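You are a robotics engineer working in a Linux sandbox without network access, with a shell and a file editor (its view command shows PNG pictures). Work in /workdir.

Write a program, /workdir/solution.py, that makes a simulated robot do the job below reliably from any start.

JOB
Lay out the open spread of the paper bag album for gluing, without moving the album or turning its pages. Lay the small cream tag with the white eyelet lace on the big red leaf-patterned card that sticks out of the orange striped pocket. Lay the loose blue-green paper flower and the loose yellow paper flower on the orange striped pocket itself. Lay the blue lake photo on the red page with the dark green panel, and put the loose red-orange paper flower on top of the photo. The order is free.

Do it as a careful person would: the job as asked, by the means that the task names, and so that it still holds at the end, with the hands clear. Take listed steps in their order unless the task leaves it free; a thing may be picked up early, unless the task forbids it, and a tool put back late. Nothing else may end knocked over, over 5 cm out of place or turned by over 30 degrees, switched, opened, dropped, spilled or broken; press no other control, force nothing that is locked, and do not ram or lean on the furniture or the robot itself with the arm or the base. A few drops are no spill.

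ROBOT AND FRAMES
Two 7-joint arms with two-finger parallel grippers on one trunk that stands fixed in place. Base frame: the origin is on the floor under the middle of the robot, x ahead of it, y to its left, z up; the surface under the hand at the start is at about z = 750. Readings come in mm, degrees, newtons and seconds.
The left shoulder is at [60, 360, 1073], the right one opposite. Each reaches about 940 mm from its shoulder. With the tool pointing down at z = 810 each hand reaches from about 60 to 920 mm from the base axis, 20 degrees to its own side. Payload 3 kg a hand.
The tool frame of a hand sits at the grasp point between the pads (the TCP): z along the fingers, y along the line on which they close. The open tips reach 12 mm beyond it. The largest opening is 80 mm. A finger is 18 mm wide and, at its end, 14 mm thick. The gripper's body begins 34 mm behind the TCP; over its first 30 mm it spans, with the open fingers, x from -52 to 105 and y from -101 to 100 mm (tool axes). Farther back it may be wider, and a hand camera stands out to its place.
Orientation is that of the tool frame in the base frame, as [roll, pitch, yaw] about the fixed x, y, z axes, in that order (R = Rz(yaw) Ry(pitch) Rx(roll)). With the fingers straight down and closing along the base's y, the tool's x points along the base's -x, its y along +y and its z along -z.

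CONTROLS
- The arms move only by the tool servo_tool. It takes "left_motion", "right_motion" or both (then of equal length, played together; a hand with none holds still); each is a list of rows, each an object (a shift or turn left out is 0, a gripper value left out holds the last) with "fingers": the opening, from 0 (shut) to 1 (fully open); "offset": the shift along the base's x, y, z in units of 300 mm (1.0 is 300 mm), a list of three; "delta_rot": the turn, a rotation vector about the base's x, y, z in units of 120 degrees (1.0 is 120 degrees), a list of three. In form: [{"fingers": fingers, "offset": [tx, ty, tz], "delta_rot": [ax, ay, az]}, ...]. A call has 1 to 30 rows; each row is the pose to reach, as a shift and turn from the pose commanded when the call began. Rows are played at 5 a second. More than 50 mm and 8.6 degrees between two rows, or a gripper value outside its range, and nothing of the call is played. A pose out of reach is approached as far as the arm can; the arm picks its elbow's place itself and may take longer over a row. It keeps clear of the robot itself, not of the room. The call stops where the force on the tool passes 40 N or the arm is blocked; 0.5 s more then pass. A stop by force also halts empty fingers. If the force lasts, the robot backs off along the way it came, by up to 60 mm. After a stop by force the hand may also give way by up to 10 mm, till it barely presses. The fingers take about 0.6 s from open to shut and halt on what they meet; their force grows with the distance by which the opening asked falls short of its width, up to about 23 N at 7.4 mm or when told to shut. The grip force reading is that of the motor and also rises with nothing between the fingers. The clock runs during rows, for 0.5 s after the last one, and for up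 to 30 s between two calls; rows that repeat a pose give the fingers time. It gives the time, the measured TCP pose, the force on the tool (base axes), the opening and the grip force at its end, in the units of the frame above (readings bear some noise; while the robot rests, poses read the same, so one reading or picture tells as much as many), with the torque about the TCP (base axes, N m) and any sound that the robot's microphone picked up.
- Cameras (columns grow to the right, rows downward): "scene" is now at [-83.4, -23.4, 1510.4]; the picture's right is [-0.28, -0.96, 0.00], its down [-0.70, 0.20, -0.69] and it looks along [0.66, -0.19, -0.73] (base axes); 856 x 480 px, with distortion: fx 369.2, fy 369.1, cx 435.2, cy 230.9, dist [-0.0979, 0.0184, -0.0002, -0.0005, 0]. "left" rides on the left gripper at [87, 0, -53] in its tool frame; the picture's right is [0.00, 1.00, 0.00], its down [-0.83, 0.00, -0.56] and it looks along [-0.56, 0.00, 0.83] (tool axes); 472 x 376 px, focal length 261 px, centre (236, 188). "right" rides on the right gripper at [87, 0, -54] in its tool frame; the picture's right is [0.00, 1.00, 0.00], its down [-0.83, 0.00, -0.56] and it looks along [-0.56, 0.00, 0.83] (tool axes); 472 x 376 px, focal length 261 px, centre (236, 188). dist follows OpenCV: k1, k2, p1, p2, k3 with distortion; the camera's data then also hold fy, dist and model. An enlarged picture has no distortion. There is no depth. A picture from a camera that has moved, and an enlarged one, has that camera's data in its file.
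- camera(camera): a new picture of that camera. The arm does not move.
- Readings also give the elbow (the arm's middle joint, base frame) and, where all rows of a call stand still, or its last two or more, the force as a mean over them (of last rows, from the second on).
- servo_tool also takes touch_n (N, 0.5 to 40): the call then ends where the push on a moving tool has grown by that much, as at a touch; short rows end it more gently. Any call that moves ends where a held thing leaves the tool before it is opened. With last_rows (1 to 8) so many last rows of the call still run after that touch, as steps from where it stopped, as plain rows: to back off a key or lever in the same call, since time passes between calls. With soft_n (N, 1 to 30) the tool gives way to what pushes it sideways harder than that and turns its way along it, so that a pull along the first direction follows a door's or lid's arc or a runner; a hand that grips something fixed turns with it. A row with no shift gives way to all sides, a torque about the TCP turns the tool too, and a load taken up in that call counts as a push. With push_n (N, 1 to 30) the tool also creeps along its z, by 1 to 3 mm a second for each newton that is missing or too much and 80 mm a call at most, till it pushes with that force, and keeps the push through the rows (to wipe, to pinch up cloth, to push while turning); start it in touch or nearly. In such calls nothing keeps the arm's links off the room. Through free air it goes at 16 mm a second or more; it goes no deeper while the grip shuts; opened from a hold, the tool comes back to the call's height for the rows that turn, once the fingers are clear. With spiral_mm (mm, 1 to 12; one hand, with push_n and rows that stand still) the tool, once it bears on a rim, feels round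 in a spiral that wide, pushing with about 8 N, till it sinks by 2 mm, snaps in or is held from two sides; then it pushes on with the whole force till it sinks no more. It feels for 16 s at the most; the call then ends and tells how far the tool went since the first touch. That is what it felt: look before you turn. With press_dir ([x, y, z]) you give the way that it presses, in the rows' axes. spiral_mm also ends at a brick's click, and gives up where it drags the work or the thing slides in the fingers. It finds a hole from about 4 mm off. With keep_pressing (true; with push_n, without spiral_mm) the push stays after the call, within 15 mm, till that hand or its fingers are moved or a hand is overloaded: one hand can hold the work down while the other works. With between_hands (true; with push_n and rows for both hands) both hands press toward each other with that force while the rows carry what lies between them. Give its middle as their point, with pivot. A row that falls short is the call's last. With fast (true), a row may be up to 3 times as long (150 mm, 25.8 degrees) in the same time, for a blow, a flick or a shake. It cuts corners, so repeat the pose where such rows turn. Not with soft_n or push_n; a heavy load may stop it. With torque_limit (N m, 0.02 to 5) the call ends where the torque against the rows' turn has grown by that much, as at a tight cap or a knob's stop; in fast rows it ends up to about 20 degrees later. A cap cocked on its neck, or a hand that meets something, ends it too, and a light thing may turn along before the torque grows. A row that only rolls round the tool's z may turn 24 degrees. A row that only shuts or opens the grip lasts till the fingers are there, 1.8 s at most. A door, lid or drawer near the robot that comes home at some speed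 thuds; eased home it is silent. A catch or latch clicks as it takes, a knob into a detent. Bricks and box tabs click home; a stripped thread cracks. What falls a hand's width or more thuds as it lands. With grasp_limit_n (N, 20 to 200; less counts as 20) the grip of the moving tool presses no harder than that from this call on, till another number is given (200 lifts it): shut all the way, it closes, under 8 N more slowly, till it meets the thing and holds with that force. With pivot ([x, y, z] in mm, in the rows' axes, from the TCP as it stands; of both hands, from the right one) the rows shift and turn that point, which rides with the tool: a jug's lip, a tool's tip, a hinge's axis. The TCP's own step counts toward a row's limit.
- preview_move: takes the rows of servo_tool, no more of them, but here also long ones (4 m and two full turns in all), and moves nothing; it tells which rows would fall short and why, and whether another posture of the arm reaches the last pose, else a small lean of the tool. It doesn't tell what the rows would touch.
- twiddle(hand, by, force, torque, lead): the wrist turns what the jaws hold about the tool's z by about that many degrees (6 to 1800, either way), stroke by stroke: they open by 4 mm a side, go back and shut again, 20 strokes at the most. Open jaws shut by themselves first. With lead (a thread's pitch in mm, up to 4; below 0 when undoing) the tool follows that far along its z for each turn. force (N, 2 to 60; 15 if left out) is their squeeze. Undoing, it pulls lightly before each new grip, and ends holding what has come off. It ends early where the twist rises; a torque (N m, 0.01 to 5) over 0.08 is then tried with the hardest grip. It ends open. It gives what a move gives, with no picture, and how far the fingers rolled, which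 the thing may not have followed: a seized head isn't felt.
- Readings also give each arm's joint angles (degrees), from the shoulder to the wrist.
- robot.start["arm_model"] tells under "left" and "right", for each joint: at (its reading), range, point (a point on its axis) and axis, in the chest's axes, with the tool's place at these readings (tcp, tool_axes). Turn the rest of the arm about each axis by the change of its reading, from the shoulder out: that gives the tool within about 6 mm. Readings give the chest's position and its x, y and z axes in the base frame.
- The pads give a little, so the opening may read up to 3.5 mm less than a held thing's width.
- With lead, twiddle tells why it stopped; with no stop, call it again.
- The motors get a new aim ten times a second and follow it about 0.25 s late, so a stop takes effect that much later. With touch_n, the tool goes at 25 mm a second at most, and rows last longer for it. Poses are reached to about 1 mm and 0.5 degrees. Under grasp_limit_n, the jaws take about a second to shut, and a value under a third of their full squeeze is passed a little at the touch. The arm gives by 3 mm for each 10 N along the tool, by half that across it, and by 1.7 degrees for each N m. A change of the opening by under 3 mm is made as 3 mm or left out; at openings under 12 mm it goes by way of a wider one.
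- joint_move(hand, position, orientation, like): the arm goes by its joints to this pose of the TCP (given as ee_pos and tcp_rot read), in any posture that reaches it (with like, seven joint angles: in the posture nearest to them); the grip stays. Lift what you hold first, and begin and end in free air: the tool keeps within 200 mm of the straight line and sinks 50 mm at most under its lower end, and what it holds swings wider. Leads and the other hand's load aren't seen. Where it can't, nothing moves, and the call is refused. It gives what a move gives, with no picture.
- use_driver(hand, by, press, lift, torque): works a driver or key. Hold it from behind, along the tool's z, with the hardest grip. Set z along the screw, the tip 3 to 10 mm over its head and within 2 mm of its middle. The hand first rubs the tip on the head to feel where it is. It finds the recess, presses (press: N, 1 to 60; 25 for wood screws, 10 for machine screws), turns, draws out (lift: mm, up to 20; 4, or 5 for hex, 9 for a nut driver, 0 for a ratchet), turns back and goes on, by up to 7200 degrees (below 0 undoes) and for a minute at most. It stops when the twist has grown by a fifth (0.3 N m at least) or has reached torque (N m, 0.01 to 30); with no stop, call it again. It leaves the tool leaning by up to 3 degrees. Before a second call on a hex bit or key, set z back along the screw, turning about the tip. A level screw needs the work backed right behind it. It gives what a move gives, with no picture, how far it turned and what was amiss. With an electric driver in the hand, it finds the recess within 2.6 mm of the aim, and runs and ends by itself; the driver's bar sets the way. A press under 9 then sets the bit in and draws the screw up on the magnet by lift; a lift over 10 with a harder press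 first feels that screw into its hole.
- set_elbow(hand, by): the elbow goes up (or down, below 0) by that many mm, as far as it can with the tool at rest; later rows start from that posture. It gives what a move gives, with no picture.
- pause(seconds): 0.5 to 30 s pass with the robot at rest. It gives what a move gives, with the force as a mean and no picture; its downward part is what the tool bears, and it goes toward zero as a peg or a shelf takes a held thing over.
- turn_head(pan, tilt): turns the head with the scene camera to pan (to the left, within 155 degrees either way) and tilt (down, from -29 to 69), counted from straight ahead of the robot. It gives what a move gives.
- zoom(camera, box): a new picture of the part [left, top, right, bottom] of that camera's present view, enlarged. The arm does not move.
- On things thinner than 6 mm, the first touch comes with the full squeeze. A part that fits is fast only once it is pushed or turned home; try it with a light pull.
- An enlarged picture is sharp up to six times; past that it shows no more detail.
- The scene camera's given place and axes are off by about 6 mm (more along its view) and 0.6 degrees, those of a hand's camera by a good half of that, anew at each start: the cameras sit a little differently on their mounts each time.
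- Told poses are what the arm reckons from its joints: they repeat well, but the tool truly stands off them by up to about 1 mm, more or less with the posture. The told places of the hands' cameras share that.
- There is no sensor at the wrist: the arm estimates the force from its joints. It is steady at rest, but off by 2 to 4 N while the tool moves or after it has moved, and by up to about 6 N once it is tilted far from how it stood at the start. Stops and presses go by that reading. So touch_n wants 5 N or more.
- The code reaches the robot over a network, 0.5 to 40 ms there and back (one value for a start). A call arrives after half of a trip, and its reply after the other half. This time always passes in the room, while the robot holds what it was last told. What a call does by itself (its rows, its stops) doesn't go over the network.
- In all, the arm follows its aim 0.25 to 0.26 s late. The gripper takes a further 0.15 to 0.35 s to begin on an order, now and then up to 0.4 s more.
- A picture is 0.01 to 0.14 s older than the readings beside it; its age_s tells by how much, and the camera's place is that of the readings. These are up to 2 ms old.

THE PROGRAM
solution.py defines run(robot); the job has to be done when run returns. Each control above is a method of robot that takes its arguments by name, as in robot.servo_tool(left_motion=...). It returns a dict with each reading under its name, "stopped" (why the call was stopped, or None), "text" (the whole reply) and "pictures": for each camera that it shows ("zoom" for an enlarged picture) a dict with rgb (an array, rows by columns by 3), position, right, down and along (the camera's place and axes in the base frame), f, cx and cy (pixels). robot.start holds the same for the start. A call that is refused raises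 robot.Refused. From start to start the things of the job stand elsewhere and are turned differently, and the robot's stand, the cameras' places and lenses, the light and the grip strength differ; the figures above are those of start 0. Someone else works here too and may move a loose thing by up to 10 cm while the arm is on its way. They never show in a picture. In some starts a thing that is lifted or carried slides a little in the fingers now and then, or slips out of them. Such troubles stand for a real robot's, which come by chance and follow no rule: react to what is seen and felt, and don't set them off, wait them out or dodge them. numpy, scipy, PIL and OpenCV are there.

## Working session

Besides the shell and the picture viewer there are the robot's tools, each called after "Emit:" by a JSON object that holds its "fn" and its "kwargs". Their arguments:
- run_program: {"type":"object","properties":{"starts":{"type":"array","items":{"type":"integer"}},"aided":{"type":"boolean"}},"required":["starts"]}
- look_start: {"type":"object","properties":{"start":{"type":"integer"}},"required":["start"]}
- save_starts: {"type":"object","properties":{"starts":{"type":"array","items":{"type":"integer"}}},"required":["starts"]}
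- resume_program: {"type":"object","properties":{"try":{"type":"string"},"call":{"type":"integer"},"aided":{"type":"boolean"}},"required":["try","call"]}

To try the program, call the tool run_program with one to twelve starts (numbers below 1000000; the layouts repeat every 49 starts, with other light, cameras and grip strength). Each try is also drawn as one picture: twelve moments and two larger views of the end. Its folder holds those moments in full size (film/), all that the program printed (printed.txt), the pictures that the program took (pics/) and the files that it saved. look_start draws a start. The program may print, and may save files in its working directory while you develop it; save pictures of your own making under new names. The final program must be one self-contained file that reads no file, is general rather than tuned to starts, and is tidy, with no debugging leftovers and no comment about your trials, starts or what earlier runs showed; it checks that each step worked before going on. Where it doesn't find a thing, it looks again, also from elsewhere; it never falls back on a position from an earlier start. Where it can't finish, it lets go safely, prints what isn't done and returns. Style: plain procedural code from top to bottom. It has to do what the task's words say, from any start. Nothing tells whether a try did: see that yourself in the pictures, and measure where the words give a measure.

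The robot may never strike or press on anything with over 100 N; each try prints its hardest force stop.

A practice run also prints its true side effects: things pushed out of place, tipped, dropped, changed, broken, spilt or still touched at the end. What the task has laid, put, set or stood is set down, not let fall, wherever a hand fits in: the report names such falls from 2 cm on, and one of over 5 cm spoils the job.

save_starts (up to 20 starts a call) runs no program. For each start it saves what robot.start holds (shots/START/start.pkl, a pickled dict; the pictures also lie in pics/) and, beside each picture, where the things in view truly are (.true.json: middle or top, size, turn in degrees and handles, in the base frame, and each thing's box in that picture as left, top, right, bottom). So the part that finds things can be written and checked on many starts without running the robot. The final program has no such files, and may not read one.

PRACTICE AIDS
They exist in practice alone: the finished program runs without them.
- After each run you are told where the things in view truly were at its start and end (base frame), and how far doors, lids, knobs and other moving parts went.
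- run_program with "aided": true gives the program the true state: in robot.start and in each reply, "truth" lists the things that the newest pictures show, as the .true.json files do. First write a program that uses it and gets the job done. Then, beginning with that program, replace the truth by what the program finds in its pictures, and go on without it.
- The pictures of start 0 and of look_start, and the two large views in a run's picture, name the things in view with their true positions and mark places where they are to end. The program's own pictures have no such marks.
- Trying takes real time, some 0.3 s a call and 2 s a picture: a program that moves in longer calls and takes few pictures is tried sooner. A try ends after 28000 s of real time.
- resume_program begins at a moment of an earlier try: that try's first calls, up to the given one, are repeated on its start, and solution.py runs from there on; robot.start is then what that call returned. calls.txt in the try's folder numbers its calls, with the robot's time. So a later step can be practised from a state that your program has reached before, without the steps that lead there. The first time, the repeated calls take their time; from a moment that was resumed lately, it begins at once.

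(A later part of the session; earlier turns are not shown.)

View /workdir/tmp/m.png

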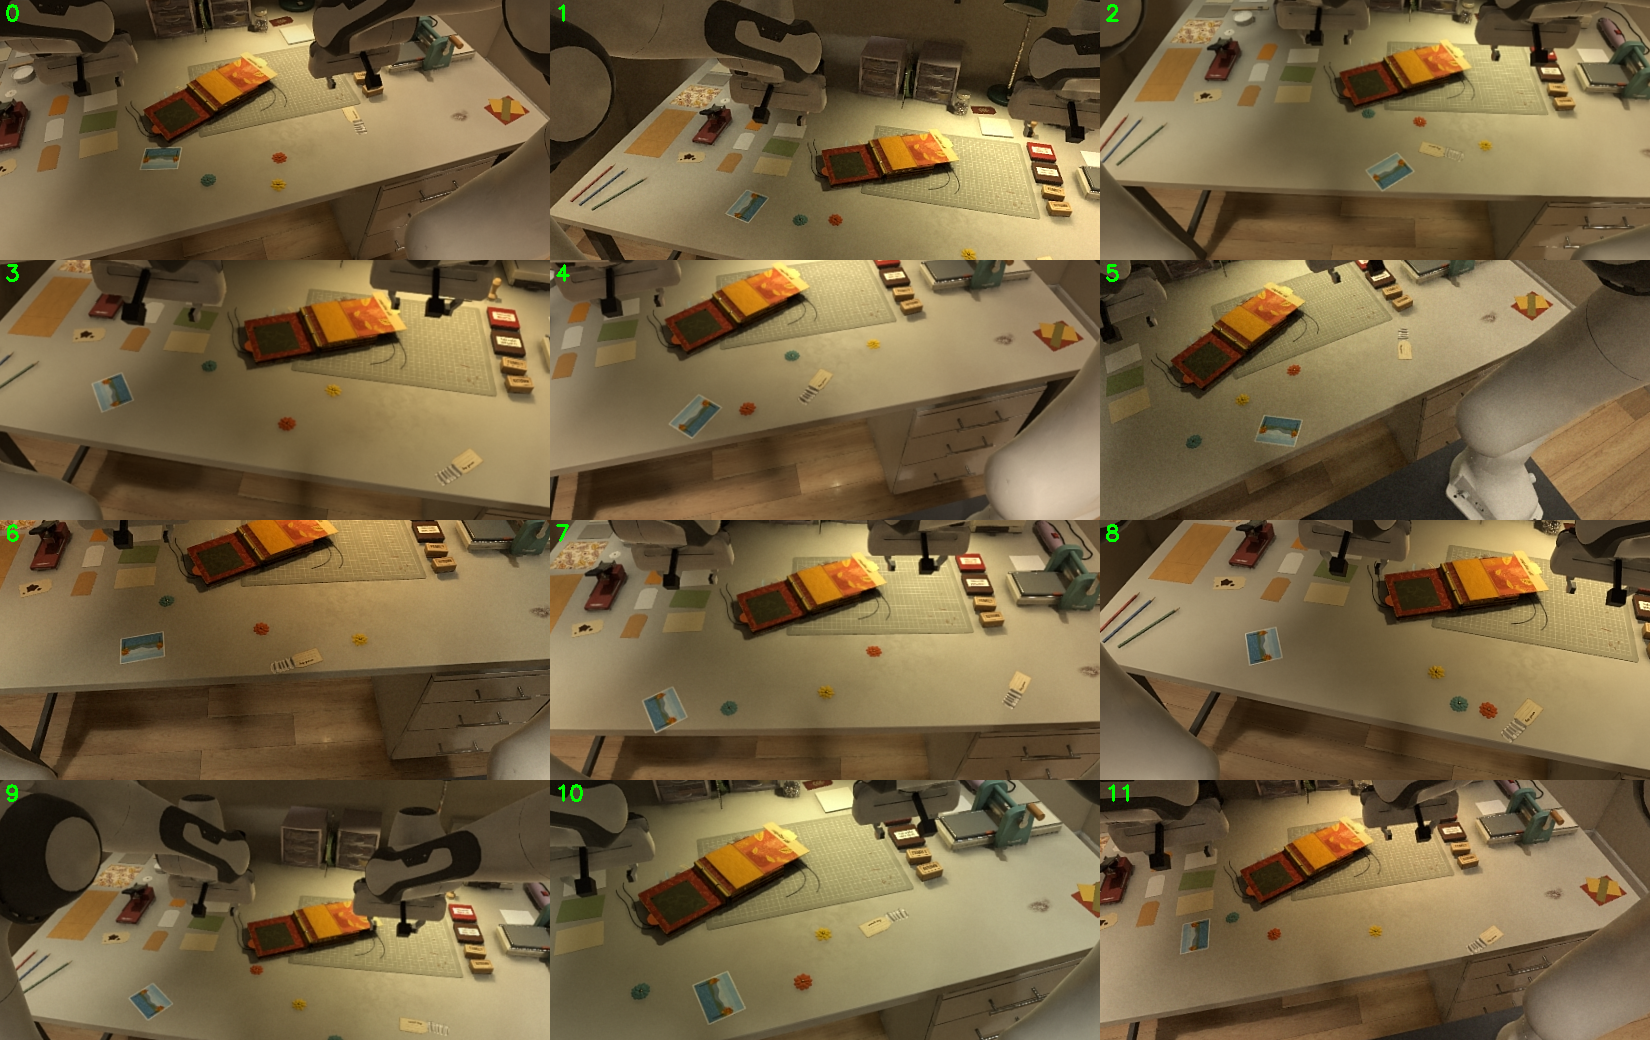

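View /workdir/tmp/a.png

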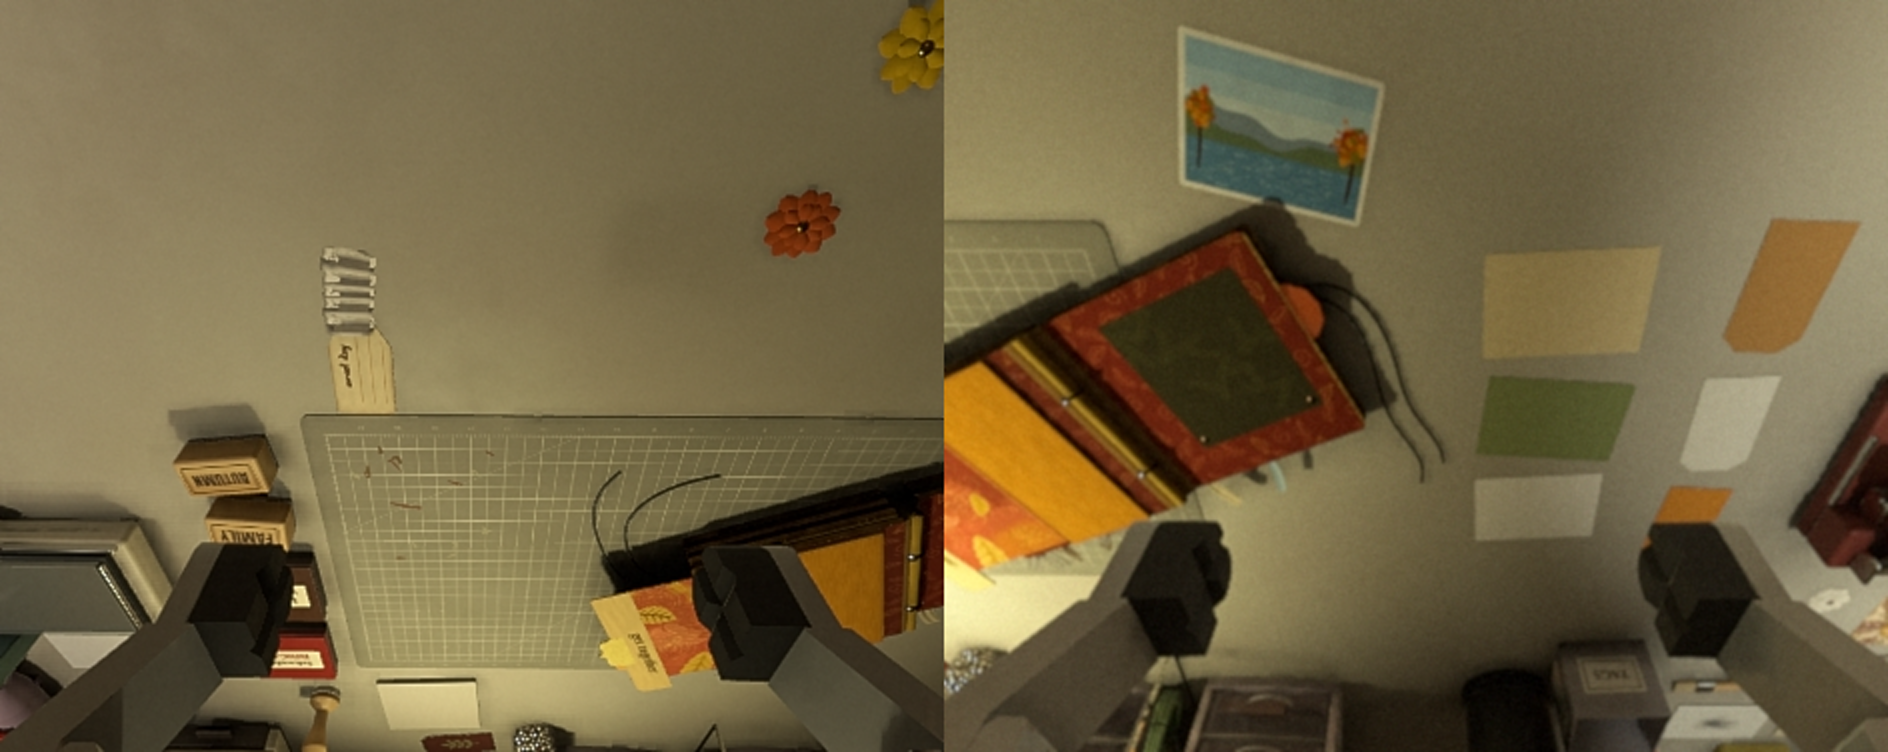

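View /workdir/tmp/b.png

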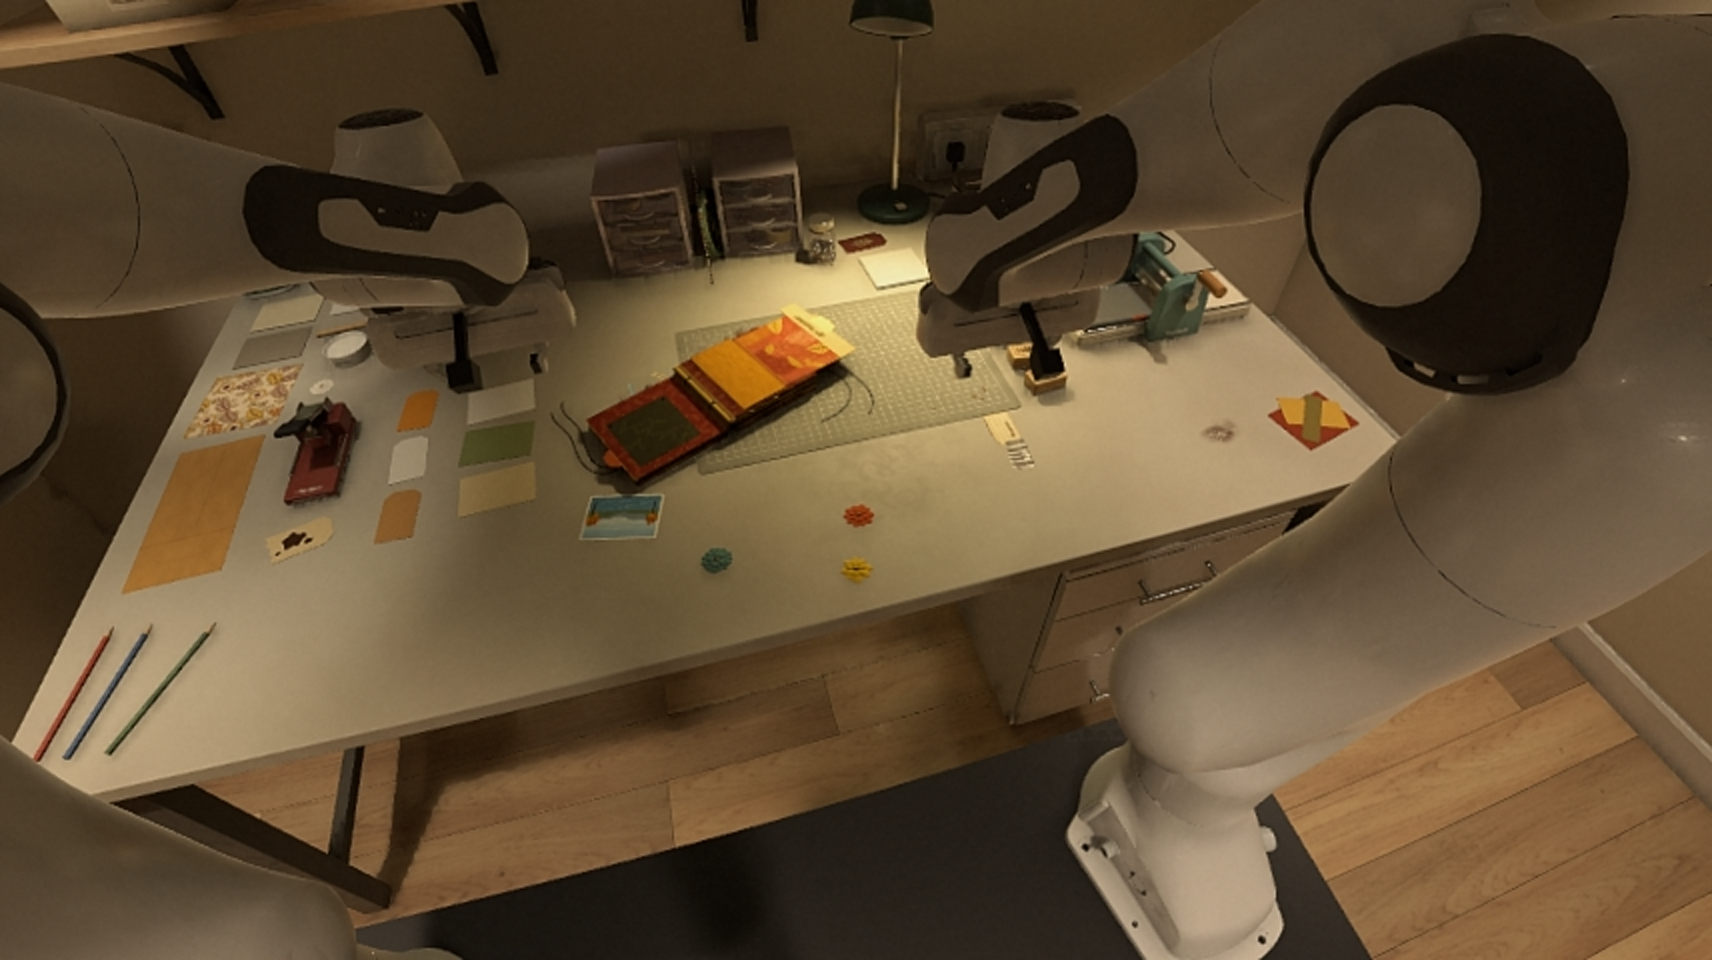

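```bash
cd /workdir; mkdir -p dev; cat > dev/lib0.py <<'E'
import numpy as np, cv2, pickle, time
from scipy.spatial.transform import Rotation as Rot

def unit(v):
    v=np.asarray(v,float); return v/np.linalg.norm(v)

def tool(yaw=0.0, lean=0.0, roll=0.0):
    """fingers down, camera on the robot's side; yaw about z; lean tips the fingers outward (about tool y)"""
    base=np.diag([-1.0,1.0,-1.0])
    return (Rot.from_euler('z',yaw,degrees=True)*Rot.from_euler('y',-lean,degrees=True)).as_matrix()@base@Rot.from_euler('z',roll,degrees=True).as_matrix()

class S: pass
st=S()
def init(robot):
    st.robot=robot; st.last=robot.start; st.n=0
def pose(h):
    return np.array(st.last[h+'_ee_pos'],float), Rot.from_euler('xyz',st.last[h+'_tcp_rot'],degrees=True).as_matrix()
def rows_to(h,way,step=45,turn=8.0,fingers=None):
    p0,R0=pose(h); p,R=p0,R0; rows=[]
    for q,Q in way:
        q=np.array(q,float); Q=R if Q is None else Q
        rv=Rot.from_matrix(Q@R.T).as_rotvec()
        n=max(1,int(np.ceil(max(np.linalg.norm(q-p)/step,np.degrees(np.linalg.norm(rv))/turn))))
        for i in range(1,n+1):
            pi=p+(q-p)*i/n; Ri=Rot.from_rotvec(rv*i/n).as_matrix()@R
            row={'offset':((pi-p0)/300).tolist(),'delta_rot':(np.degrees(Rot.from_matrix(Ri@R0.T).as_rotvec())/120).tolist()}
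            if fingers is not None: row['fingers']=fingers/80
            rows.append(row)
        p,R=q,Q
    return rows
def show(h,tag=''):
    r=st.last
    print(tag,'t',r['clock'],r[h+'_ee_pos'],r[h+'_tcp_rot'],'F',r[h+'_ft_force'],'w',r[h+'_gripper_width'],'gf',r[h+'_gripper_force'],'J',r[h+'_joint angles'],'stop',r['stopped'])
def move(h,p,R=None,fingers=None,step=45,turn=8.0,tag='',**kw):
    while True:
        rows=rows_to(h,[(p,R)],step,turn,fingers)
        st.last=st.robot.servo_tool(**{h+'_motion':rows[:30]},**kw)
        show(h,tag)
        if len(rows)<=30 or st.last['stopped']: return st.last
def grip(h,w,n=1,**kw):
    st.last=st.robot.servo_tool(**{h+'_motion':[{'fingers':w/80}]*n},**kw); show(h,'grip'); return st.last
def snap(cam,name=None):
    r=st.robot.camera(camera=cam); st.last=r
    p=r['pictures'][cam]
    if name: pickle.dump((dict(p),r.get('truth')),open(name+'.pkl','wb'))
    return p
def zoom(cam,box,name=None):
    r=st.robot.zoom(camera=cam,box=[int(b) for b in box])
    p=r['pictures']['zoom']
    if name: pickle.dump((dict(p),r.get('truth')),open(name+'.pkl','wb'))
    return p
def project(p,X):
    X=np.atleast_2d(np.asarray(X,float))-p['position']
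    z=X@p['along']; x=X@p['right']/z; y=X@p['down']/z
    if 'dist' in p:
        k1,k2,p1,p2,k3=p['dist']; r2=x*x+y*y; k=1+k1*r2+k2*r2*r2+k3*r2**3
        x,y=x*k+2*p1*x*y+p2*(r2+2*x*x), y*k+p1*(r2+2*y*y)+2*p2*x*y
    return np.stack([p['f']*x+p['cx'],p.get('fy',p['f'])*y+p['cy']],-1)
def zoom_at(cam,p,X,half,name=None):
    u,v=project(p,X)[0]
    return zoom(cam,[u-half*1.3,v-half,u+half*1.3,v+half],name)
def truth(name,r=None):
    t=(r or st.robot.start)['truth']
    if isinstance(t,dict): t=t['things']
    return [x for x in t if x['name']==name]
E
cat > dev/e1.py <<'E'
def run(robot):
    init(robot)
    print(robot.start.keys()); print(str(robot.start['truth'])[:300])
    tag=np.array(truth('lace tag')[0]['centre']); page=np.array(truth('striped album page')[0]['centre']); red=np.array(truth('red album page')[0]['centre'])
    t0=time.time()
    r=move('right',[tag[0]-20,tag[1],850],tool(0,0))
    print(time.time()-t0,r.keys(),r['pictures'].keys()); print(r['text'])
    p=snap('right','tag'); print(time.time()-t0)
    z=zoom_at('right',p,tag+[-25,0,0],90,'tagz'); print(time.time()-t0,{k:(v if k!='rgb' else v.shape) for k,v in z.items()})
    move('right',[440,-170,830],tool(0,0),fingers=40)
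    p=snap('right','flower')
    move('right',[600,-300,980],tool(0,0),fingers=80)
    move('right',[page[0]-20,page[1]-60,950],tool(0,-20))
    p=snap('right','album')
    move('right',[500,-400,1000],tool(0,0))
    move('left',[red[0]+50,red[1],950],tool(0,-20))
    p=snap('left','album2')
    move('left',[500,400,1000],tool(0,0))
    p=snap('scene','scene')
    z=zoom_at('scene',p,(page+red)/2,60,'scz');print({k:(v if k!='rgb' else v.shape) for k,v in z.items()})
E
cat dev/lib0.py dev/e1.py > solution.py
```

```text
(no output)
```

Emit:
{"fn": "run_program", "kwargs": {"starts": [0], "aided": true}}

```text
start 0: the program crashed; ended at 1 s after 3 calls; force stops 0; side effects: none; picture: runs/003_start0/film.png
truly, at the start (base frame, mm): paper flower middle [489.0, 13.0, 752.0], turned -59.0 degrees; striped album page middle [810.0, -83.0, 782.0], turned to -0.0 degrees (shut 0.0, open 180.0); lace tag middle [601.0, -426.0, 751.0], turned 179.0 degrees; floral pull-out card middle [854.0, -161.0, 784.0], turned -66.0 degrees; old lake photo middle [595.0, 125.0, 750.0], turned 76.0 degrees; red album page middle [744.0, 63.0, 766.0], turned to 180.5 degrees (shut 0.0, open 180.0); paper flower middle [427.0, -152.0, 752.0], turned 84.0 degrees; paper flower middle [508.0, -178.0, 752.0], turned 166.0 degrees; eyelet lace middle [547.0, -427.0, 754.0], its own corners [[574.0, -413.0, 759.0], [523.0, -409.0, 754.0], [519.0, -439.0, 755.0], [574.0, -443.0, 757.0]], 72% lying open; chipboard card middle [695.0, 295.0, 750.0], turned -87.0 degrees; album tie middle [743.0, 181.0, 752.0]; album tie middle [762.0, 174.0, 752.0]; journal card middle [735.0, 80.0, 766.0], turned 114.0 degrees; album cover middle [742.0, 63.0, 756.0], turned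 to 180.5 degrees (shut 0.0, open 180.0); chipboard card middle [790.0, 300.0, 750.0], turned -94.0 degrees; rubber stamp middle [675.0, -525.0, 764.0], turned -84.0 degrees
truly, at the end (base frame, mm): paper flower middle [489.0, 13.0, 752.0], turned -59.0 degrees; striped album page middle [810.0, -83.0, 782.0], turned to -0.0 degrees (shut 0.0, open 180.0); lace tag middle [601.0, -426.0, 751.0], turned 179.0 degrees; floral pull-out card middle [854.0, -161.0, 784.0], turned -66.0 degrees; old lake photo middle [595.0, 125.0, 750.0], turned 76.0 degrees; red album page middle [744.0, 63.0, 766.0], turned to 180.5 degrees (shut 0.0, open 180.0); paper flower middle [427.0, -152.0, 752.0], turned 84.0 degrees; paper flower middle [508.0, -178.0, 752.0], turned 166.0 degrees; eyelet lace middle [547.0, -427.0, 754.0], its own corners [[574.0, -413.0, 759.0], [523.0, -409.0, 754.0], [519.0, -439.0, 755.0], [574.0, -443.0, 757.0]], 72% lying open; rubber stamp middle [675.0, -525.0, 764.0], turned -84.0 degrees; rubber stamp middle [735.0, -522.0, 764.0], turned -95.0 degrees; chipboard card middle [695.0, 295.0, 750.0], turned -87.0 degrees; album tie middle [743.0, 181.0, 752.0]; ink pad lid middle [825.0, -525.0, 764.0], turned -90.0 degrees; ink pad middle [825.0, -525.0, 757.0], turned -90.0 degrees; album tie middle [762.0, 174.0, 752.0]
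truly, parts that move: striped album page turns from 0 (shut) to 180 (open) degrees: -0 at the start, -0 to -0 on the way, -0 at the end; red album page turns from 0 (shut) to 180 (open) degrees: 180.5 at the start, 180.5 to 180.5 on the way, 180.5 at the end; album cover turns from 0 (shut) to 180 (open) degrees: 180.5 at the start, 180.5 to 180.5 on the way, 180.5 at the end
] F [-1.4, -1.6, 0.7] w 79.9 gf 0.0 J [-5.3, 17.7, -1.9, 132.3, 1.4, 30.1, -8.1] stop None
1.3813130855560303 dict_keys(['stopped', 'text', 'clock', 'left_ee_pos', 'left_tcp_rot', 'left_ft_force', 'left_wrist_torque', 'left_gripper_width', 'left_gripper_force', 'left_joint angles', 'left_elbow', 'right_ee_pos', 'right_tcp_rot', 'right_ft_force', 'right_wrist_torque', 'right_gripper_width', 'right_gripper_force', 'right_joint angles', 'right_elbow', "right joints allow a turn about the tool's z of", 'chest position', 'chest axes', 'head pan, tilt', 'truth', 'pictures']) dict_keys([])
clock: 1.3
left_ee_pos: [626.3, 203.3, 999.8]
left_tcp_rot: [-180.0, 0.1, -180.0]
left_ft_force: [0.1, 0.3, 0.9]
left_wrist_torque: [-0.16, -0.08, 0.03]
left_gripper_width: 79.9
left_gripper_force: 0.0
left_joint angles: [10.5, 11.1, 5.2, 115.3, -1.3, 53.7, 16.3]
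left_elbow: [198.0, 327.0, 1367.1]
right_ee_pos: [580.9, -425.9, 850.5]
right_tcp_rot: [179.9, -0.1, 179.9]
right_ft_force: [-1.4, -1.6, 0.7]
right_wrist_torque: [0.14, -0.21, 0.17]
right_gripper_width: 79.9
right_gripper_force: 0.0
right_joint angles: [-5.3, 17.7, -1.9, 132.3, 1.4, 30.1, -8.1]
right_elbow: [233.9, -379.0, 1349.0]
right joints allow a turn about the tool's z of: [170.0, -240.0]
chest position: [0.1, 0.0, 1072.9]
chest axes: [[1.0, 0.0, 0.0002], [0.0, 1.0, -0.0001], [-0.0002, 0.0001, 1.0]]
head pan, tilt: [-16.2, 46.7]
2.048776626586914
2.608191728591919 {'position': array([ 495.4, -425.7,  903.4]), 'right': array([9.0e-04, 1.0e+00, 1.5e-03]), 'down': array([ 0.8289, -0.0016,  0.5595]), 'along': array([ 5.595e-01,  7.000e-04, -8.289e-01]), 'f': 526.2, 'cx': 238.0, 'cy': 246.5, 'age_s': 0.028, 'rgb': (376, 472, 3)}
Traceback (most recent call last):
  File "solution.py", line 75, in run
    move('right',[440,-170,830],tool(0,0),fingers=40)
    ~~~~^^^^^^^^^^^^^^^^^^^^^^^^^^^^^^^^^^^^^^^^^^^^^
  File "solution.py", line 36, in move
    rows=rows_to(h,[(p,R)],step,turn,fingers)
  File "solution.py", line 19, in rows_to
    p0,R0=pose(h); p,R=p0,R0; rows=[]
          ~~~~^^^
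  File "solution.py", line 17, in pose
    return np.array(st.last[h+'_ee_pos'],float), Rot.from_euler('xyz',st.last[h+'_tcp_rot'],degrees=True).as_matrix()
                    ~~~~~~~^^^^^^^^^^^^^
KeyError: 'right_ee_pos'
```

```bash
cd /workdir; sed -i 's/r=st.robot.camera(camera=cam); st.last=r/r=st.robot.camera(camera=cam); st.seen=r/' dev/lib0.py; sed -i '/print(time.time()-t0,r.keys/d; /print(robot.start.keys/d' dev/e1.py; cat dev/lib0.py dev/e1.py > solution.py
```

```text
(no output)
```

Emit:
{"fn": "run_program", "kwargs": {"starts": [0], "aided": true}}

```text
start 0: the program ran to its end; ended at 15 s after 14 calls; force stops 0; side effects: none; picture: runs/004_start0/film.png
truly, at the start (base frame, mm): paper flower middle [489.0, 13.0, 752.0], turned -59.0 degrees; striped album page middle [810.0, -83.0, 782.0], turned to -0.0 degrees (shut 0.0, open 180.0); lace tag middle [601.0, -426.0, 751.0], turned 179.0 degrees; floral pull-out card middle [854.0, -161.0, 784.0], turned -66.0 degrees; old lake photo middle [595.0, 125.0, 750.0], turned 76.0 degrees; red album page middle [744.0, 63.0, 766.0], turned to 180.5 degrees (shut 0.0, open 180.0); paper flower middle [427.0, -152.0, 752.0], turned 84.0 degrees; paper flower middle [508.0, -178.0, 752.0], turned 166.0 degrees; eyelet lace middle [547.0, -427.0, 754.0], its own corners [[574.0, -413.0, 759.0], [523.0, -409.0, 754.0], [519.0, -439.0, 755.0], [574.0, -443.0, 757.0]], 72% lying open; chipboard card middle [695.0, 295.0, 750.0], turned -87.0 degrees; album tie middle [743.0, 181.0, 752.0]; album tie middle [762.0, 174.0, 752.0]; journal card middle [735.0, 80.0, 766.0], turned 114.0 degrees; album cover middle [742.0, 63.0, 756.0], turned to 180.5 degrees (shut 0.0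, open 180.0); chipboard card middle [790.0, 300.0, 750.0], turned -94.0 degrees; rubber stamp middle [675.0, -525.0, 764.0], turned -84.0 degrees
truly, at the end (base frame, mm): paper flower middle [489.0, 13.0, 752.0], turned -59.0 degrees; striped album page middle [810.0, -83.0, 782.0], turned to -0.0 degrees (shut 0.0, open 180.0); lace tag middle [601.0, -426.0, 751.0], turned 179.0 degrees; floral pull-out card middle [854.0, -161.0, 784.0], turned -66.0 degrees; old lake photo middle [595.0, 125.0, 750.0], turned 76.0 degrees; red album page middle [744.0, 63.0, 766.0], turned to 180.5 degrees (shut 0.0, open 180.0); paper flower middle [427.0, -152.0, 752.0], turned 84.0 degrees; paper flower middle [508.0, -178.0, 752.0], turned 166.0 degrees; eyelet lace middle [547.0, -427.0, 754.0], its own corners [[574.0, -413.0, 759.0], [523.0, -409.0, 754.0], [519.0, -439.0, 755.0], [574.0, -443.0, 757.0]], 72% lying open; chipboard tag middle [685.0, 430.0, 750.0], turned -2.0 degrees; rubber stamp middle [675.0, -525.0, 764.0], turned -84.0 degrees; chipboard card middle [695.0, 295.0, 750.0], turned -87.0 degrees; torn blotted tag middle [678.0, 565.0, 750.0], turned -76.0 degrees; rubber stamp middle [735.0, -522.0, 764.0], turned -95.0 degrees; colored pencil middle [485.0, 684.0, 753.0], turned -117.0 degrees; chipboard tag middle [795.0, 430.0, 750.0], turned 3.0 degrees
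truly, parts that move: striped album page turns from 0 (shut) to 180 (open) degrees: -0 at the start, -0 to -0 on the way, -0 at the end; red album page turns from 0 (shut) to 180 (open) degrees: 180.5 at the start, 180.5 to 180.5 on the way, 180.5 at the end; album cover turns from 0 (shut) to 180 (open) degrees: 180.5 at the start, 180.5 to 180.5 on the way, 180.5 at the end; olive album page turns from 0 (shut) to 180 (open) degrees: -0 at the start, -0 to -0 on the way, -0 at the end; brown album page turns from 0 (shut) to 180 (open) degrees: -0 at the start, -0 to -0 on the way, -0 at the end
 t 1.3 [580.9, -425.9, 850.5] [179.9, -0.1, 179.9] F [-1.4, -1.6, 0.7] w 79.9 gf 0.0 J [-5.3, 17.7, -1.9, 132.3, 1.4, 30.1, -8.1] stop None
2.7885653972625732
3.3894972801208496 {'position': array([ 495.4, -425.7,  903.4]), 'right': array([9.0e-04, 1.0e+00, 1.5e-03]), 'down': array([ 0.8289, -0.0016,  0.5595]), 'along': array([ 5.595e-01,  7.000e-04, -8.289e-01]), 'f': 526.2, 'cx': 238.0, 'cy': 246.5, 'age_s': 0.028, 'rgb': (376, 472, 3)}
 t 3.3 [439.9, -170.6, 829.5] [-179.8, 0.1, -179.9] F [1.1, -2.2, -0.3] w 40.1 gf 0.0 J [18.6, 9.3, 7.3, 151.5, -4.3, 19.3, 29.7] stop None
 t 5.1 [599.8, -299.8, 980.3] [180.0, 0.0, -179.8] F [-1.0, -0.6, 0.0] w 79.9 gf 0.1 J [6.3, 5.5, 0.1, 125.9, 0.0, 48.5, 6.1] stop None
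 t 7.2 [767.9, -160.6, 952.8] [179.9, -17.7, 179.9] F [-0.3, -0.6, 1.5] w 79.9 gf 0.1 J [13.3, 67.8, 3.9, 25.7, 1.2, 103.6, 15.6] stop None
 t 10.4 [499.9, -400.5, 1000.8] [-180.0, 0.2, 179.9] F [-0.1, -0.9, 0.7] w 79.9 gf 0.0 J [-0.1, -12.8, -5.1, 144.1, -1.5, 48.4, -4.0] stop None
 t 12.2 [755.9, 95.0, 961.2] [179.9, -15.3, -179.8] F [0.2, 0.5, 0.6] w 79.9 gf 0.0 J [17.4, 66.1, 6.9, 27.9, -0.9, 100.5, 21.1] stop None
 t 15.1 [499.3, 400.4, 999.1] [180.0, 0.1, -180.0] F [2.2, -0.4, 1.6] w 79.9 gf 0.0 J [-2.0, -12.7, -3.3, 144.3, -0.9, 48.3, -4.6] stop None
{'position': array([ -83.4,  -23.5, 1510.4]), 'right': array([-0.2787, -0.9604,  0.    ]), 'down': array([-0.6989,  0.2029, -0.6859]), 'along': array([ 0.6587, -0.1911, -0.7277]), 'f': 1439.1, 'cx': 768.0, 'cy': 367.1, 'age_s': 0.031, 'rgb': (479, 856, 3)}
```

```bash
cd /workdir; ls runs/004_start0 runs/004_start0/pics; cat runs/004_start0/calls.txt | cut -c1-150; cat > dev/vis.py <<'E'
import numpy as np, cv2, pickle, json, glob, sys
sys.path.insert(0,'/workdir/dev')
from lib0 import project
def load(png):
    p=json.load(open(png[:-4]+'.json'))
    p={k:(np.array(v) if isinstance(v,list) else v) for k,v in p.items()}
    p['rgb']=cv2.imread(png)[:,:,::-1].copy()
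    return p
def ortho(p,c,z,half=(100,100),res=0.4,yaw=0):
    """top view, x up, y left"""
    a=np.arange(half[0],-half[0],-res); b=np.arange(half[1],-half[1],-res)
    A,B=np.meshgrid(a,b,indexing='ij'); cs,sn=np.cos(np.radians(yaw)),np.sin(np.radians(yaw))
    X=np.stack([c[0]+A*cs-B*sn,c[1]+A*sn+B*cs,np.full_like(A,z)],-1)
    uv=project(p,X.reshape(-1,3)).reshape(len(a),len(b),2).astype(np.float32)
    return cv2.remap(p['rgb'],uv[...,0]-0.5,uv[...,1]-0.5,cv2.INTER_CUBIC)
def sheet(ims,cols,out,w=None,labels=None):
    ims=[i if w is None else cv2.resize(i,(w,int(i.shape[0]*w/i.shape[1])),interpolation=cv2.INTER_AREA if w<i.shape[1] else cv2.INTER_CUBIC) for i in ims]
    H=max(i.shape[0] for i in ims); W=max(i.shape[1] for i in ims)
    rows=(len(ims)+cols-1)//cols; S=np.zeros((rows*H,cols*W,3),np.uint8)
    for k,i in enumerate(ims):
        i=np.ascontiguousarray(i)
        if labels: cv2.putText(i,str(labels[k]),(3,14),0,0.45,(0,255,0),1)
        S[k//cols*H:k//cols*H+i.shape[0],k%cols*W:k%cols*W+i.shape[1]]=i
    cv2.imwrite(out,S[:,:,::-1])
if __name__=='__main__':
    fs=sorted(glob.glob(sys.argv[1]+'/pics/*.png')); fs=[f for f in fs if '/000_' not in f]
    if len(sys.argv)>4: fs=eval('fs['+sys.argv[4]+']')
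    sheet([load(f)['rgb'] for f in fs],int(sys.argv[2]),'/workdir/tmp/s.png',int(sys.argv[3]),[f.split('/')[-1] for f in fs])
E
python3 dev/vis.py runs/004_start0 3 600
```

```text
runs/004_start0:
album.pkl
album2.pkl
calls.txt
film
film.png
flower.pkl
pics
printed.txt
scene.pkl
scz.pkl
solution.py
tag.pkl
tagz.pkl

runs/004_start0/pics:
000_left.json
000_left.png
000_right.json
000_right.png
000_scene.json
000_scene.png
002_right.json
002_right.png
003_zoom.json
003_zoom.png
005_right.json
005_right.png
009_right.json
009_right.png
013_left.json
013_left.png
015_scene.json
015_scene.png
016_zoom.json
016_zoom.png
1 1.3 s servo_tool
2 1.4 s camera
3 1.4 s zoom
4 3.3 s servo_tool
5 3.3 s camera
6 5.1 s servo_tool
7 7.2 s servo_tool
8 7.2 s camera
9 10.4 s servo_tool
10 12.2 s servo_tool
11 12.2 s camera
12 15.1 s servo_tool
13 15.2 s camera
14 15.2 s zoom
```

View /workdir/tmp/s.png

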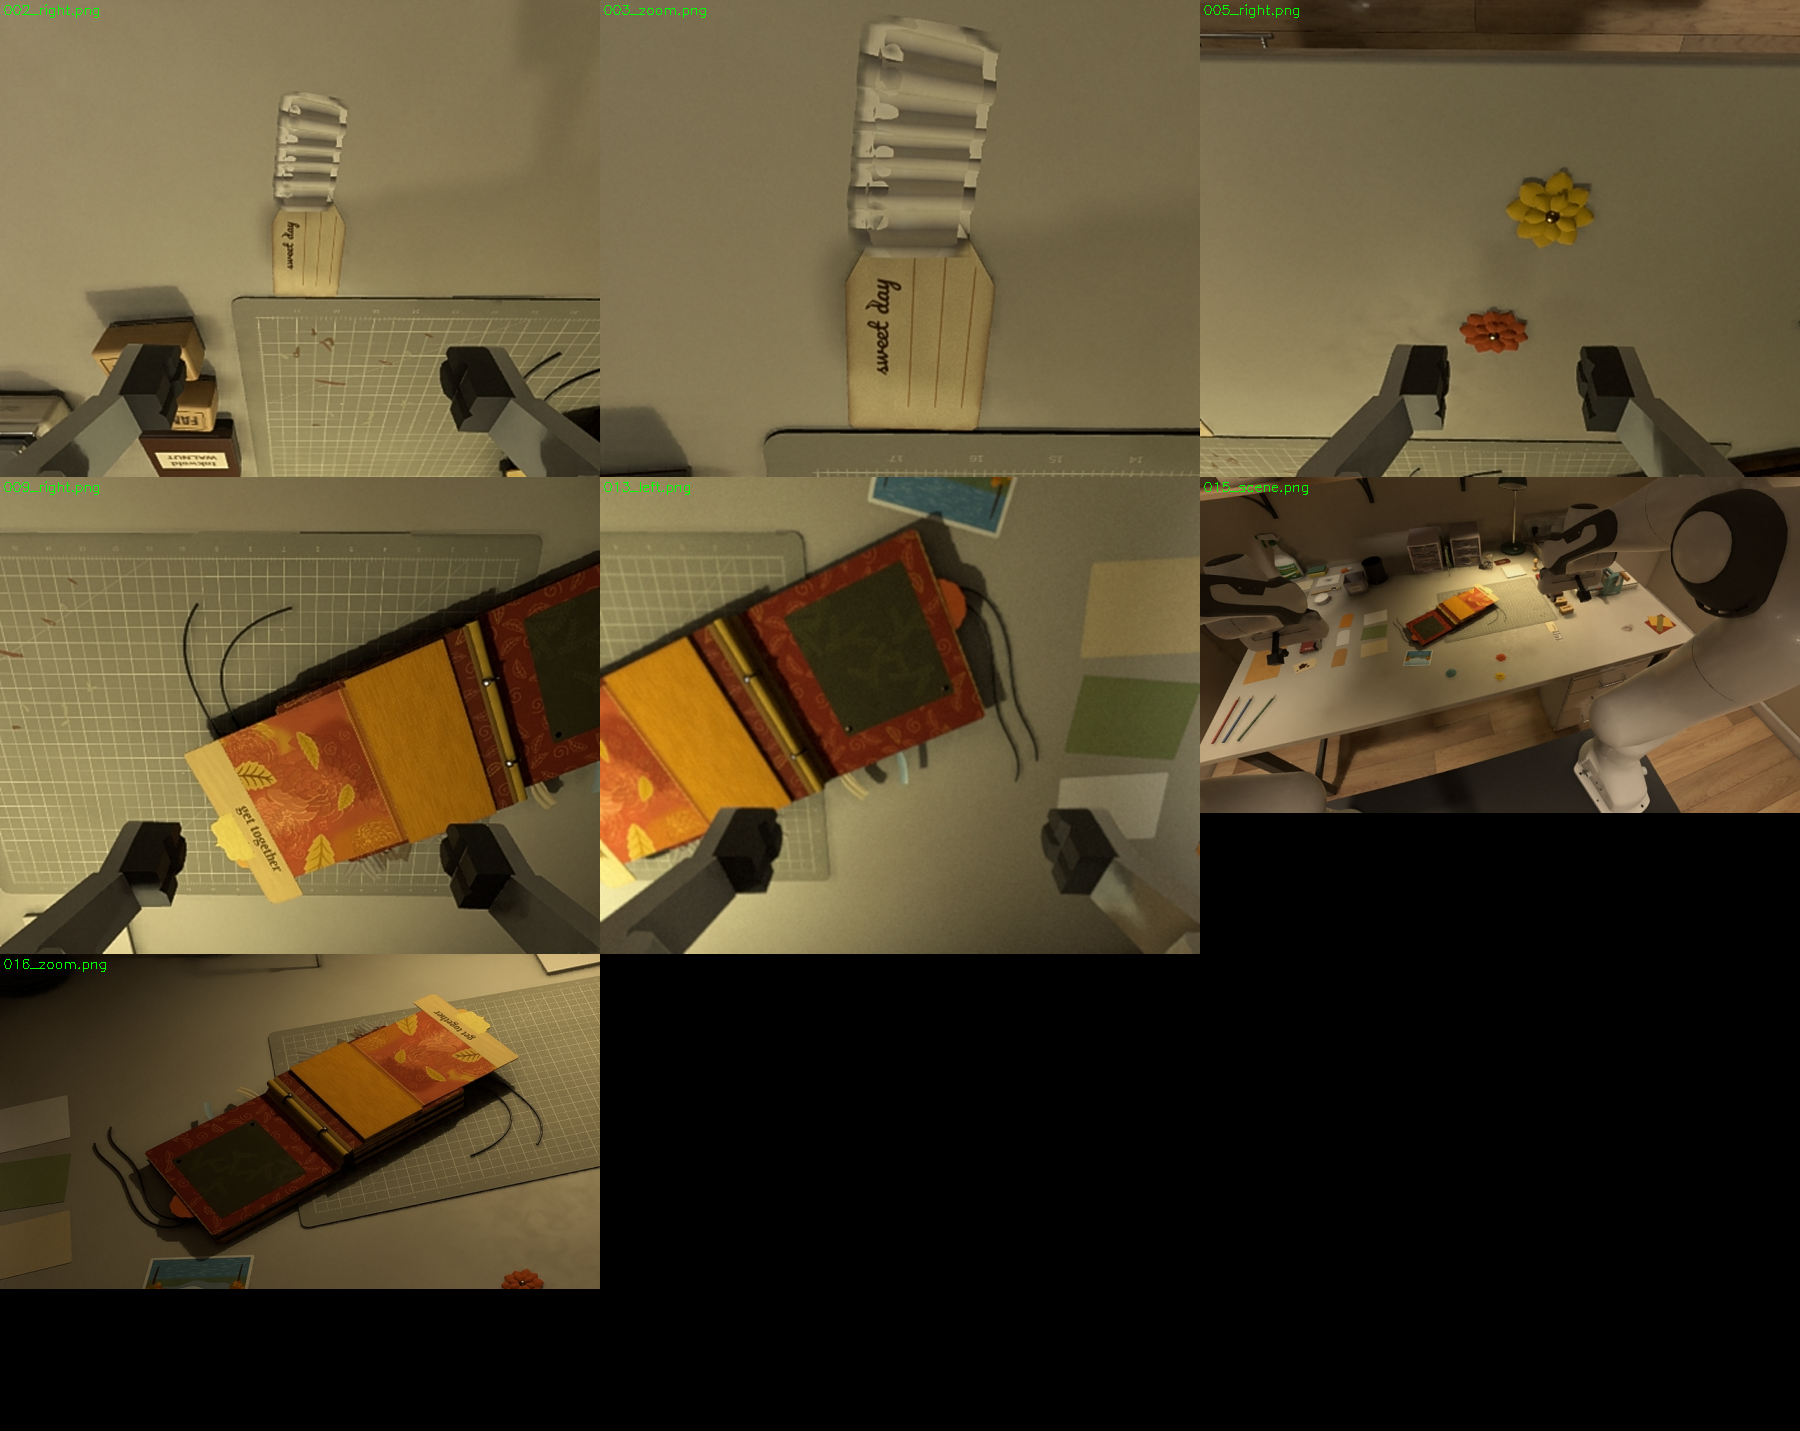

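View /workdir/runs/004_start0/film.png

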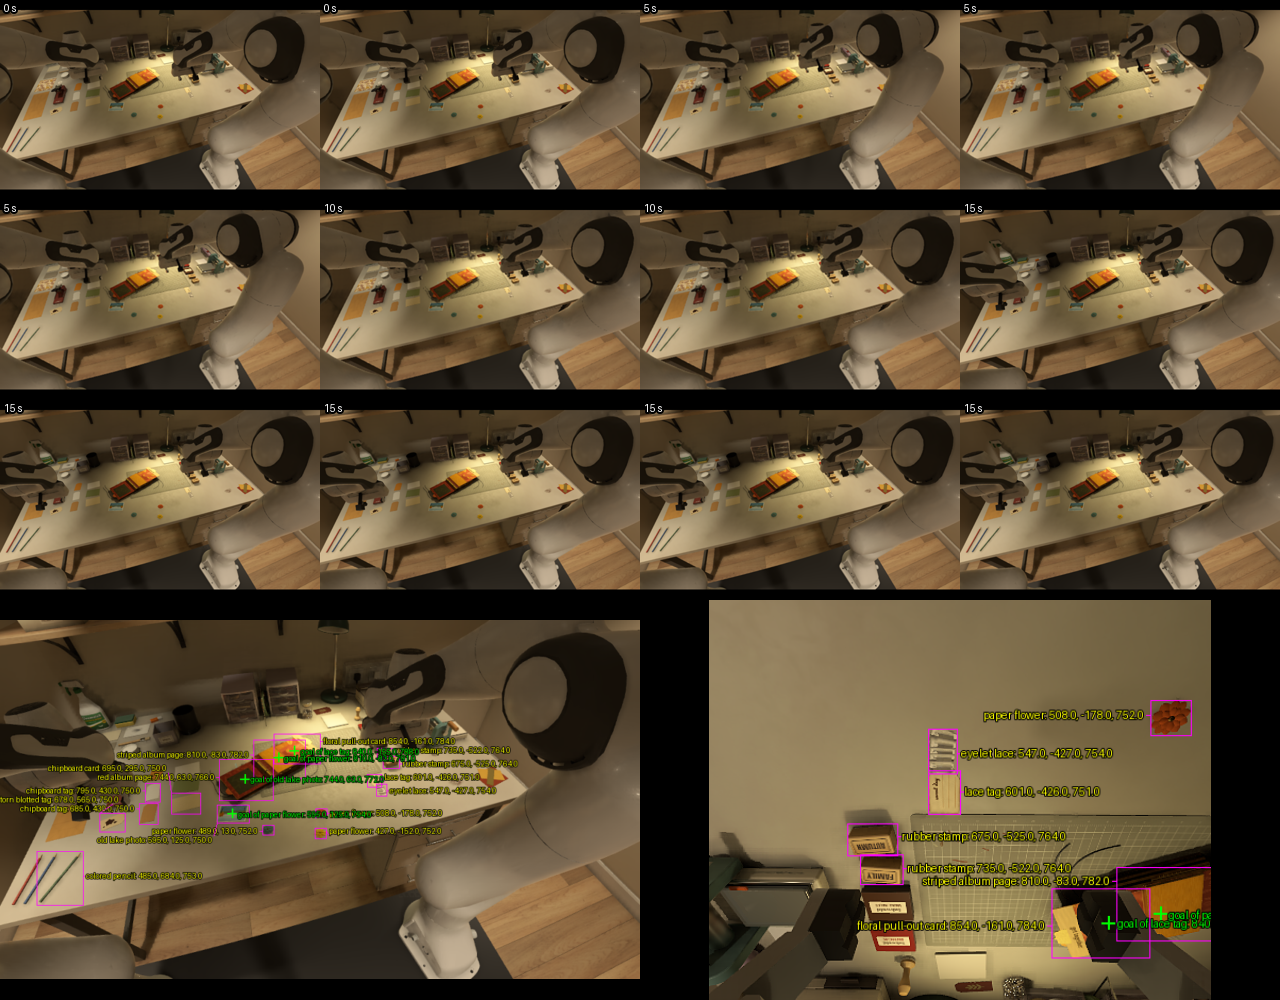

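```bash
cd /workdir; cat > tmp/o.py <<'E'
import sys; sys.path.insert(0,'dev')
from vis import *
a=load('runs/004_start0/pics/009_right.png'); b=load('runs/004_start0/pics/013_left.png')
def grid(im,half,res):
    im=im.copy()
    for v in range(-200,201,20):
        r=int((half[0]-v)/res); c=int((half[1]-v)/res)
        cv2.line(im,(0,r),(8,r),(255,255,255),1); cv2.putText(im,str(v),(10,r+4),0,0.35,(255,255,255),1)
        cv2.line(im,(c,0),(c,8),(255,255,255),1); cv2.putText(im,str(v),(c-10,20),0,0.35,(255,255,255),1)
    cv2.drawMarker(im,(int(half[1]/res),int(half[0]/res)),(0,255,255))
    return im
i1=grid(ortho(a,[810,-83],786,(110,200),0.5,24.3),(110,200),0.5)
i2=grid(ortho(b,[744,63],768,(110,120),0.5,24.3),(110,120),0.5)
cv2.imwrite('tmp/s.png',np.hstack([i2,i1])[:,:,::-1])
import pickle
for x in pickle.load(open('runs/004_start0/album.pkl','rb'))[1]: print(x)
E
python3 tmp/o.py | cut -c1-260
```

```text
{'name': 'paper flower', 'centre': [489.0, 13.0, 752.0], 'size': [36.0, 34.0, 5.0], 'yaw': -59.0, 'tilt': 0, 'foot_top_z': [750.0, 755.0]}
{'name': 'striped album page', 'centre': [810.0, -83.0, 782.0], 'handles': [[793.0, -168.0, 782.0]], 'moves': 'turns', 'axis': [-0.91, -0.41, 0.0], 'pivot': [775.0, -10.0, 779.0], 'now': -0.0, 'shut_open': [0.0, 180.0]}
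{'name': 'lace tag', 'centre': [601.0, -426.0, 751.0], 'size': [76.0, 40.0, 1.0], 'yaw': 179.0, 'tilt': 0, 'foot_top_z': [750.0, 751.0]}
{'name': 'floral pull-out card', 'centre': [854.0, -161.0, 784.0], 'size': [174.0, 166.0, 1.0], 'yaw': -66.0, 'tilt': 1, 'foot_top_z': [781.0, 787.0], 'handles': [[887.0, -227.0, 782.0]]}
{'name': 'old lake photo', 'centre': [595.0, 125.0, 750.0], 'size': [102.0, 76.0, 1.0], 'yaw': 76.0, 'tilt': 0, 'foot_top_z': [750.0, 751.0]}
{'name': 'red album page', 'centre': [744.0, 63.0, 766.0], 'handles': [[669.0, 109.0, 766.0]], 'moves': 'turns', 'axis': [-0.91, -0.41, 0.0], 'pivot': [775.0, -10.0, 779.0], 'now': 180.5, 'shut_open': [0.0, 180.0]}
{'name': 'paper flower', 'centre': [427.0, -152.0, 752.0], 'size': [36.0, 34.0, 5.0], 'yaw': 84.0, 'tilt': 0, 'foot_top_z': [750.0, 755.0]}
{'name': 'paper flower', 'centre': [508.0, -178.0, 752.0], 'size': [36.0, 34.0, 5.0], 'yaw': 166.0, 'tilt': 0, 'foot_top_z': [750.0, 755.0]}
{'name': 'olive album page', 'centre': [807.0, -83.0, 773.0], 'handles': [[793.0, -168.0, 773.0]], 'moves': 'turns', 'axis': [-0.91, -0.41, 0.0], 'pivot': [775.0, -10.0, 779.0], 'now': -0.0, 'shut_open': [0.0, 180.0]}
{'name': 'album tie', 'centre': [759.0, -207.0, 753.0], 'corners': [[809.0, -206.0, 753.0], [813.0, -165.0, 755.0], [694.0, -172.0, 753.0], [719.0, -218.0, 753.0]], 'top_z': 755.0}
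{'name': 'brown album page', 'centre': [808.0, -83.0, 764.0], 'handles': [[793.0, -168.0, 764.0]], 'moves': 'turns', 'axis': [-0.91, -0.41, 0.0], 'pivot': [775.0, -10.0, 779.0], 'now': -0.0, 'shut_open': [0.0, 180.0]}
{'name': 'album tie', 'centre': [778.0, -230.0, 753.0], 'corners': [[829.0, -200.0, 753.0], [820.0, -162.0, 755.0], [690.0, -246.0, 753.0], [715.0, -258.0, 753.0]], 'top_z': 755.0}
{'name': 'paper bag album', 'centre': [806.0, -80.0, 767.0], 'size': [160.0, 156.0, 30.0], 'yaw': -66.0, 'tilt': 0, 'foot_top_z': [752.0, 782.0]}
{'name': 'grid craft mat', 'centre': [809.0, -229.0, 751.0], 'size': [490.0, 337.0, 2.0], 'yaw': -90.0, 'tilt': 0, 'foot_top_z': [750.0, 752.0]}
{'name': 'chipboard card', 'centre': [695.0, 295.0, 750.0], 'size': [105.0, 74.0, 1.0], 'yaw': -87.0, 'tilt': 0, 'foot_top_z': [750.0, 751.0]}
{'name': 'album tie', 'centre': [743.0, 181.0, 752.0], 'corners': [[832.0, 220.0, 751.0], [832.0, 220.0, 751.0], [680.0, 145.0, 752.0], [685.0, 122.0, 756.0]], 'top_z': 756.0}
```

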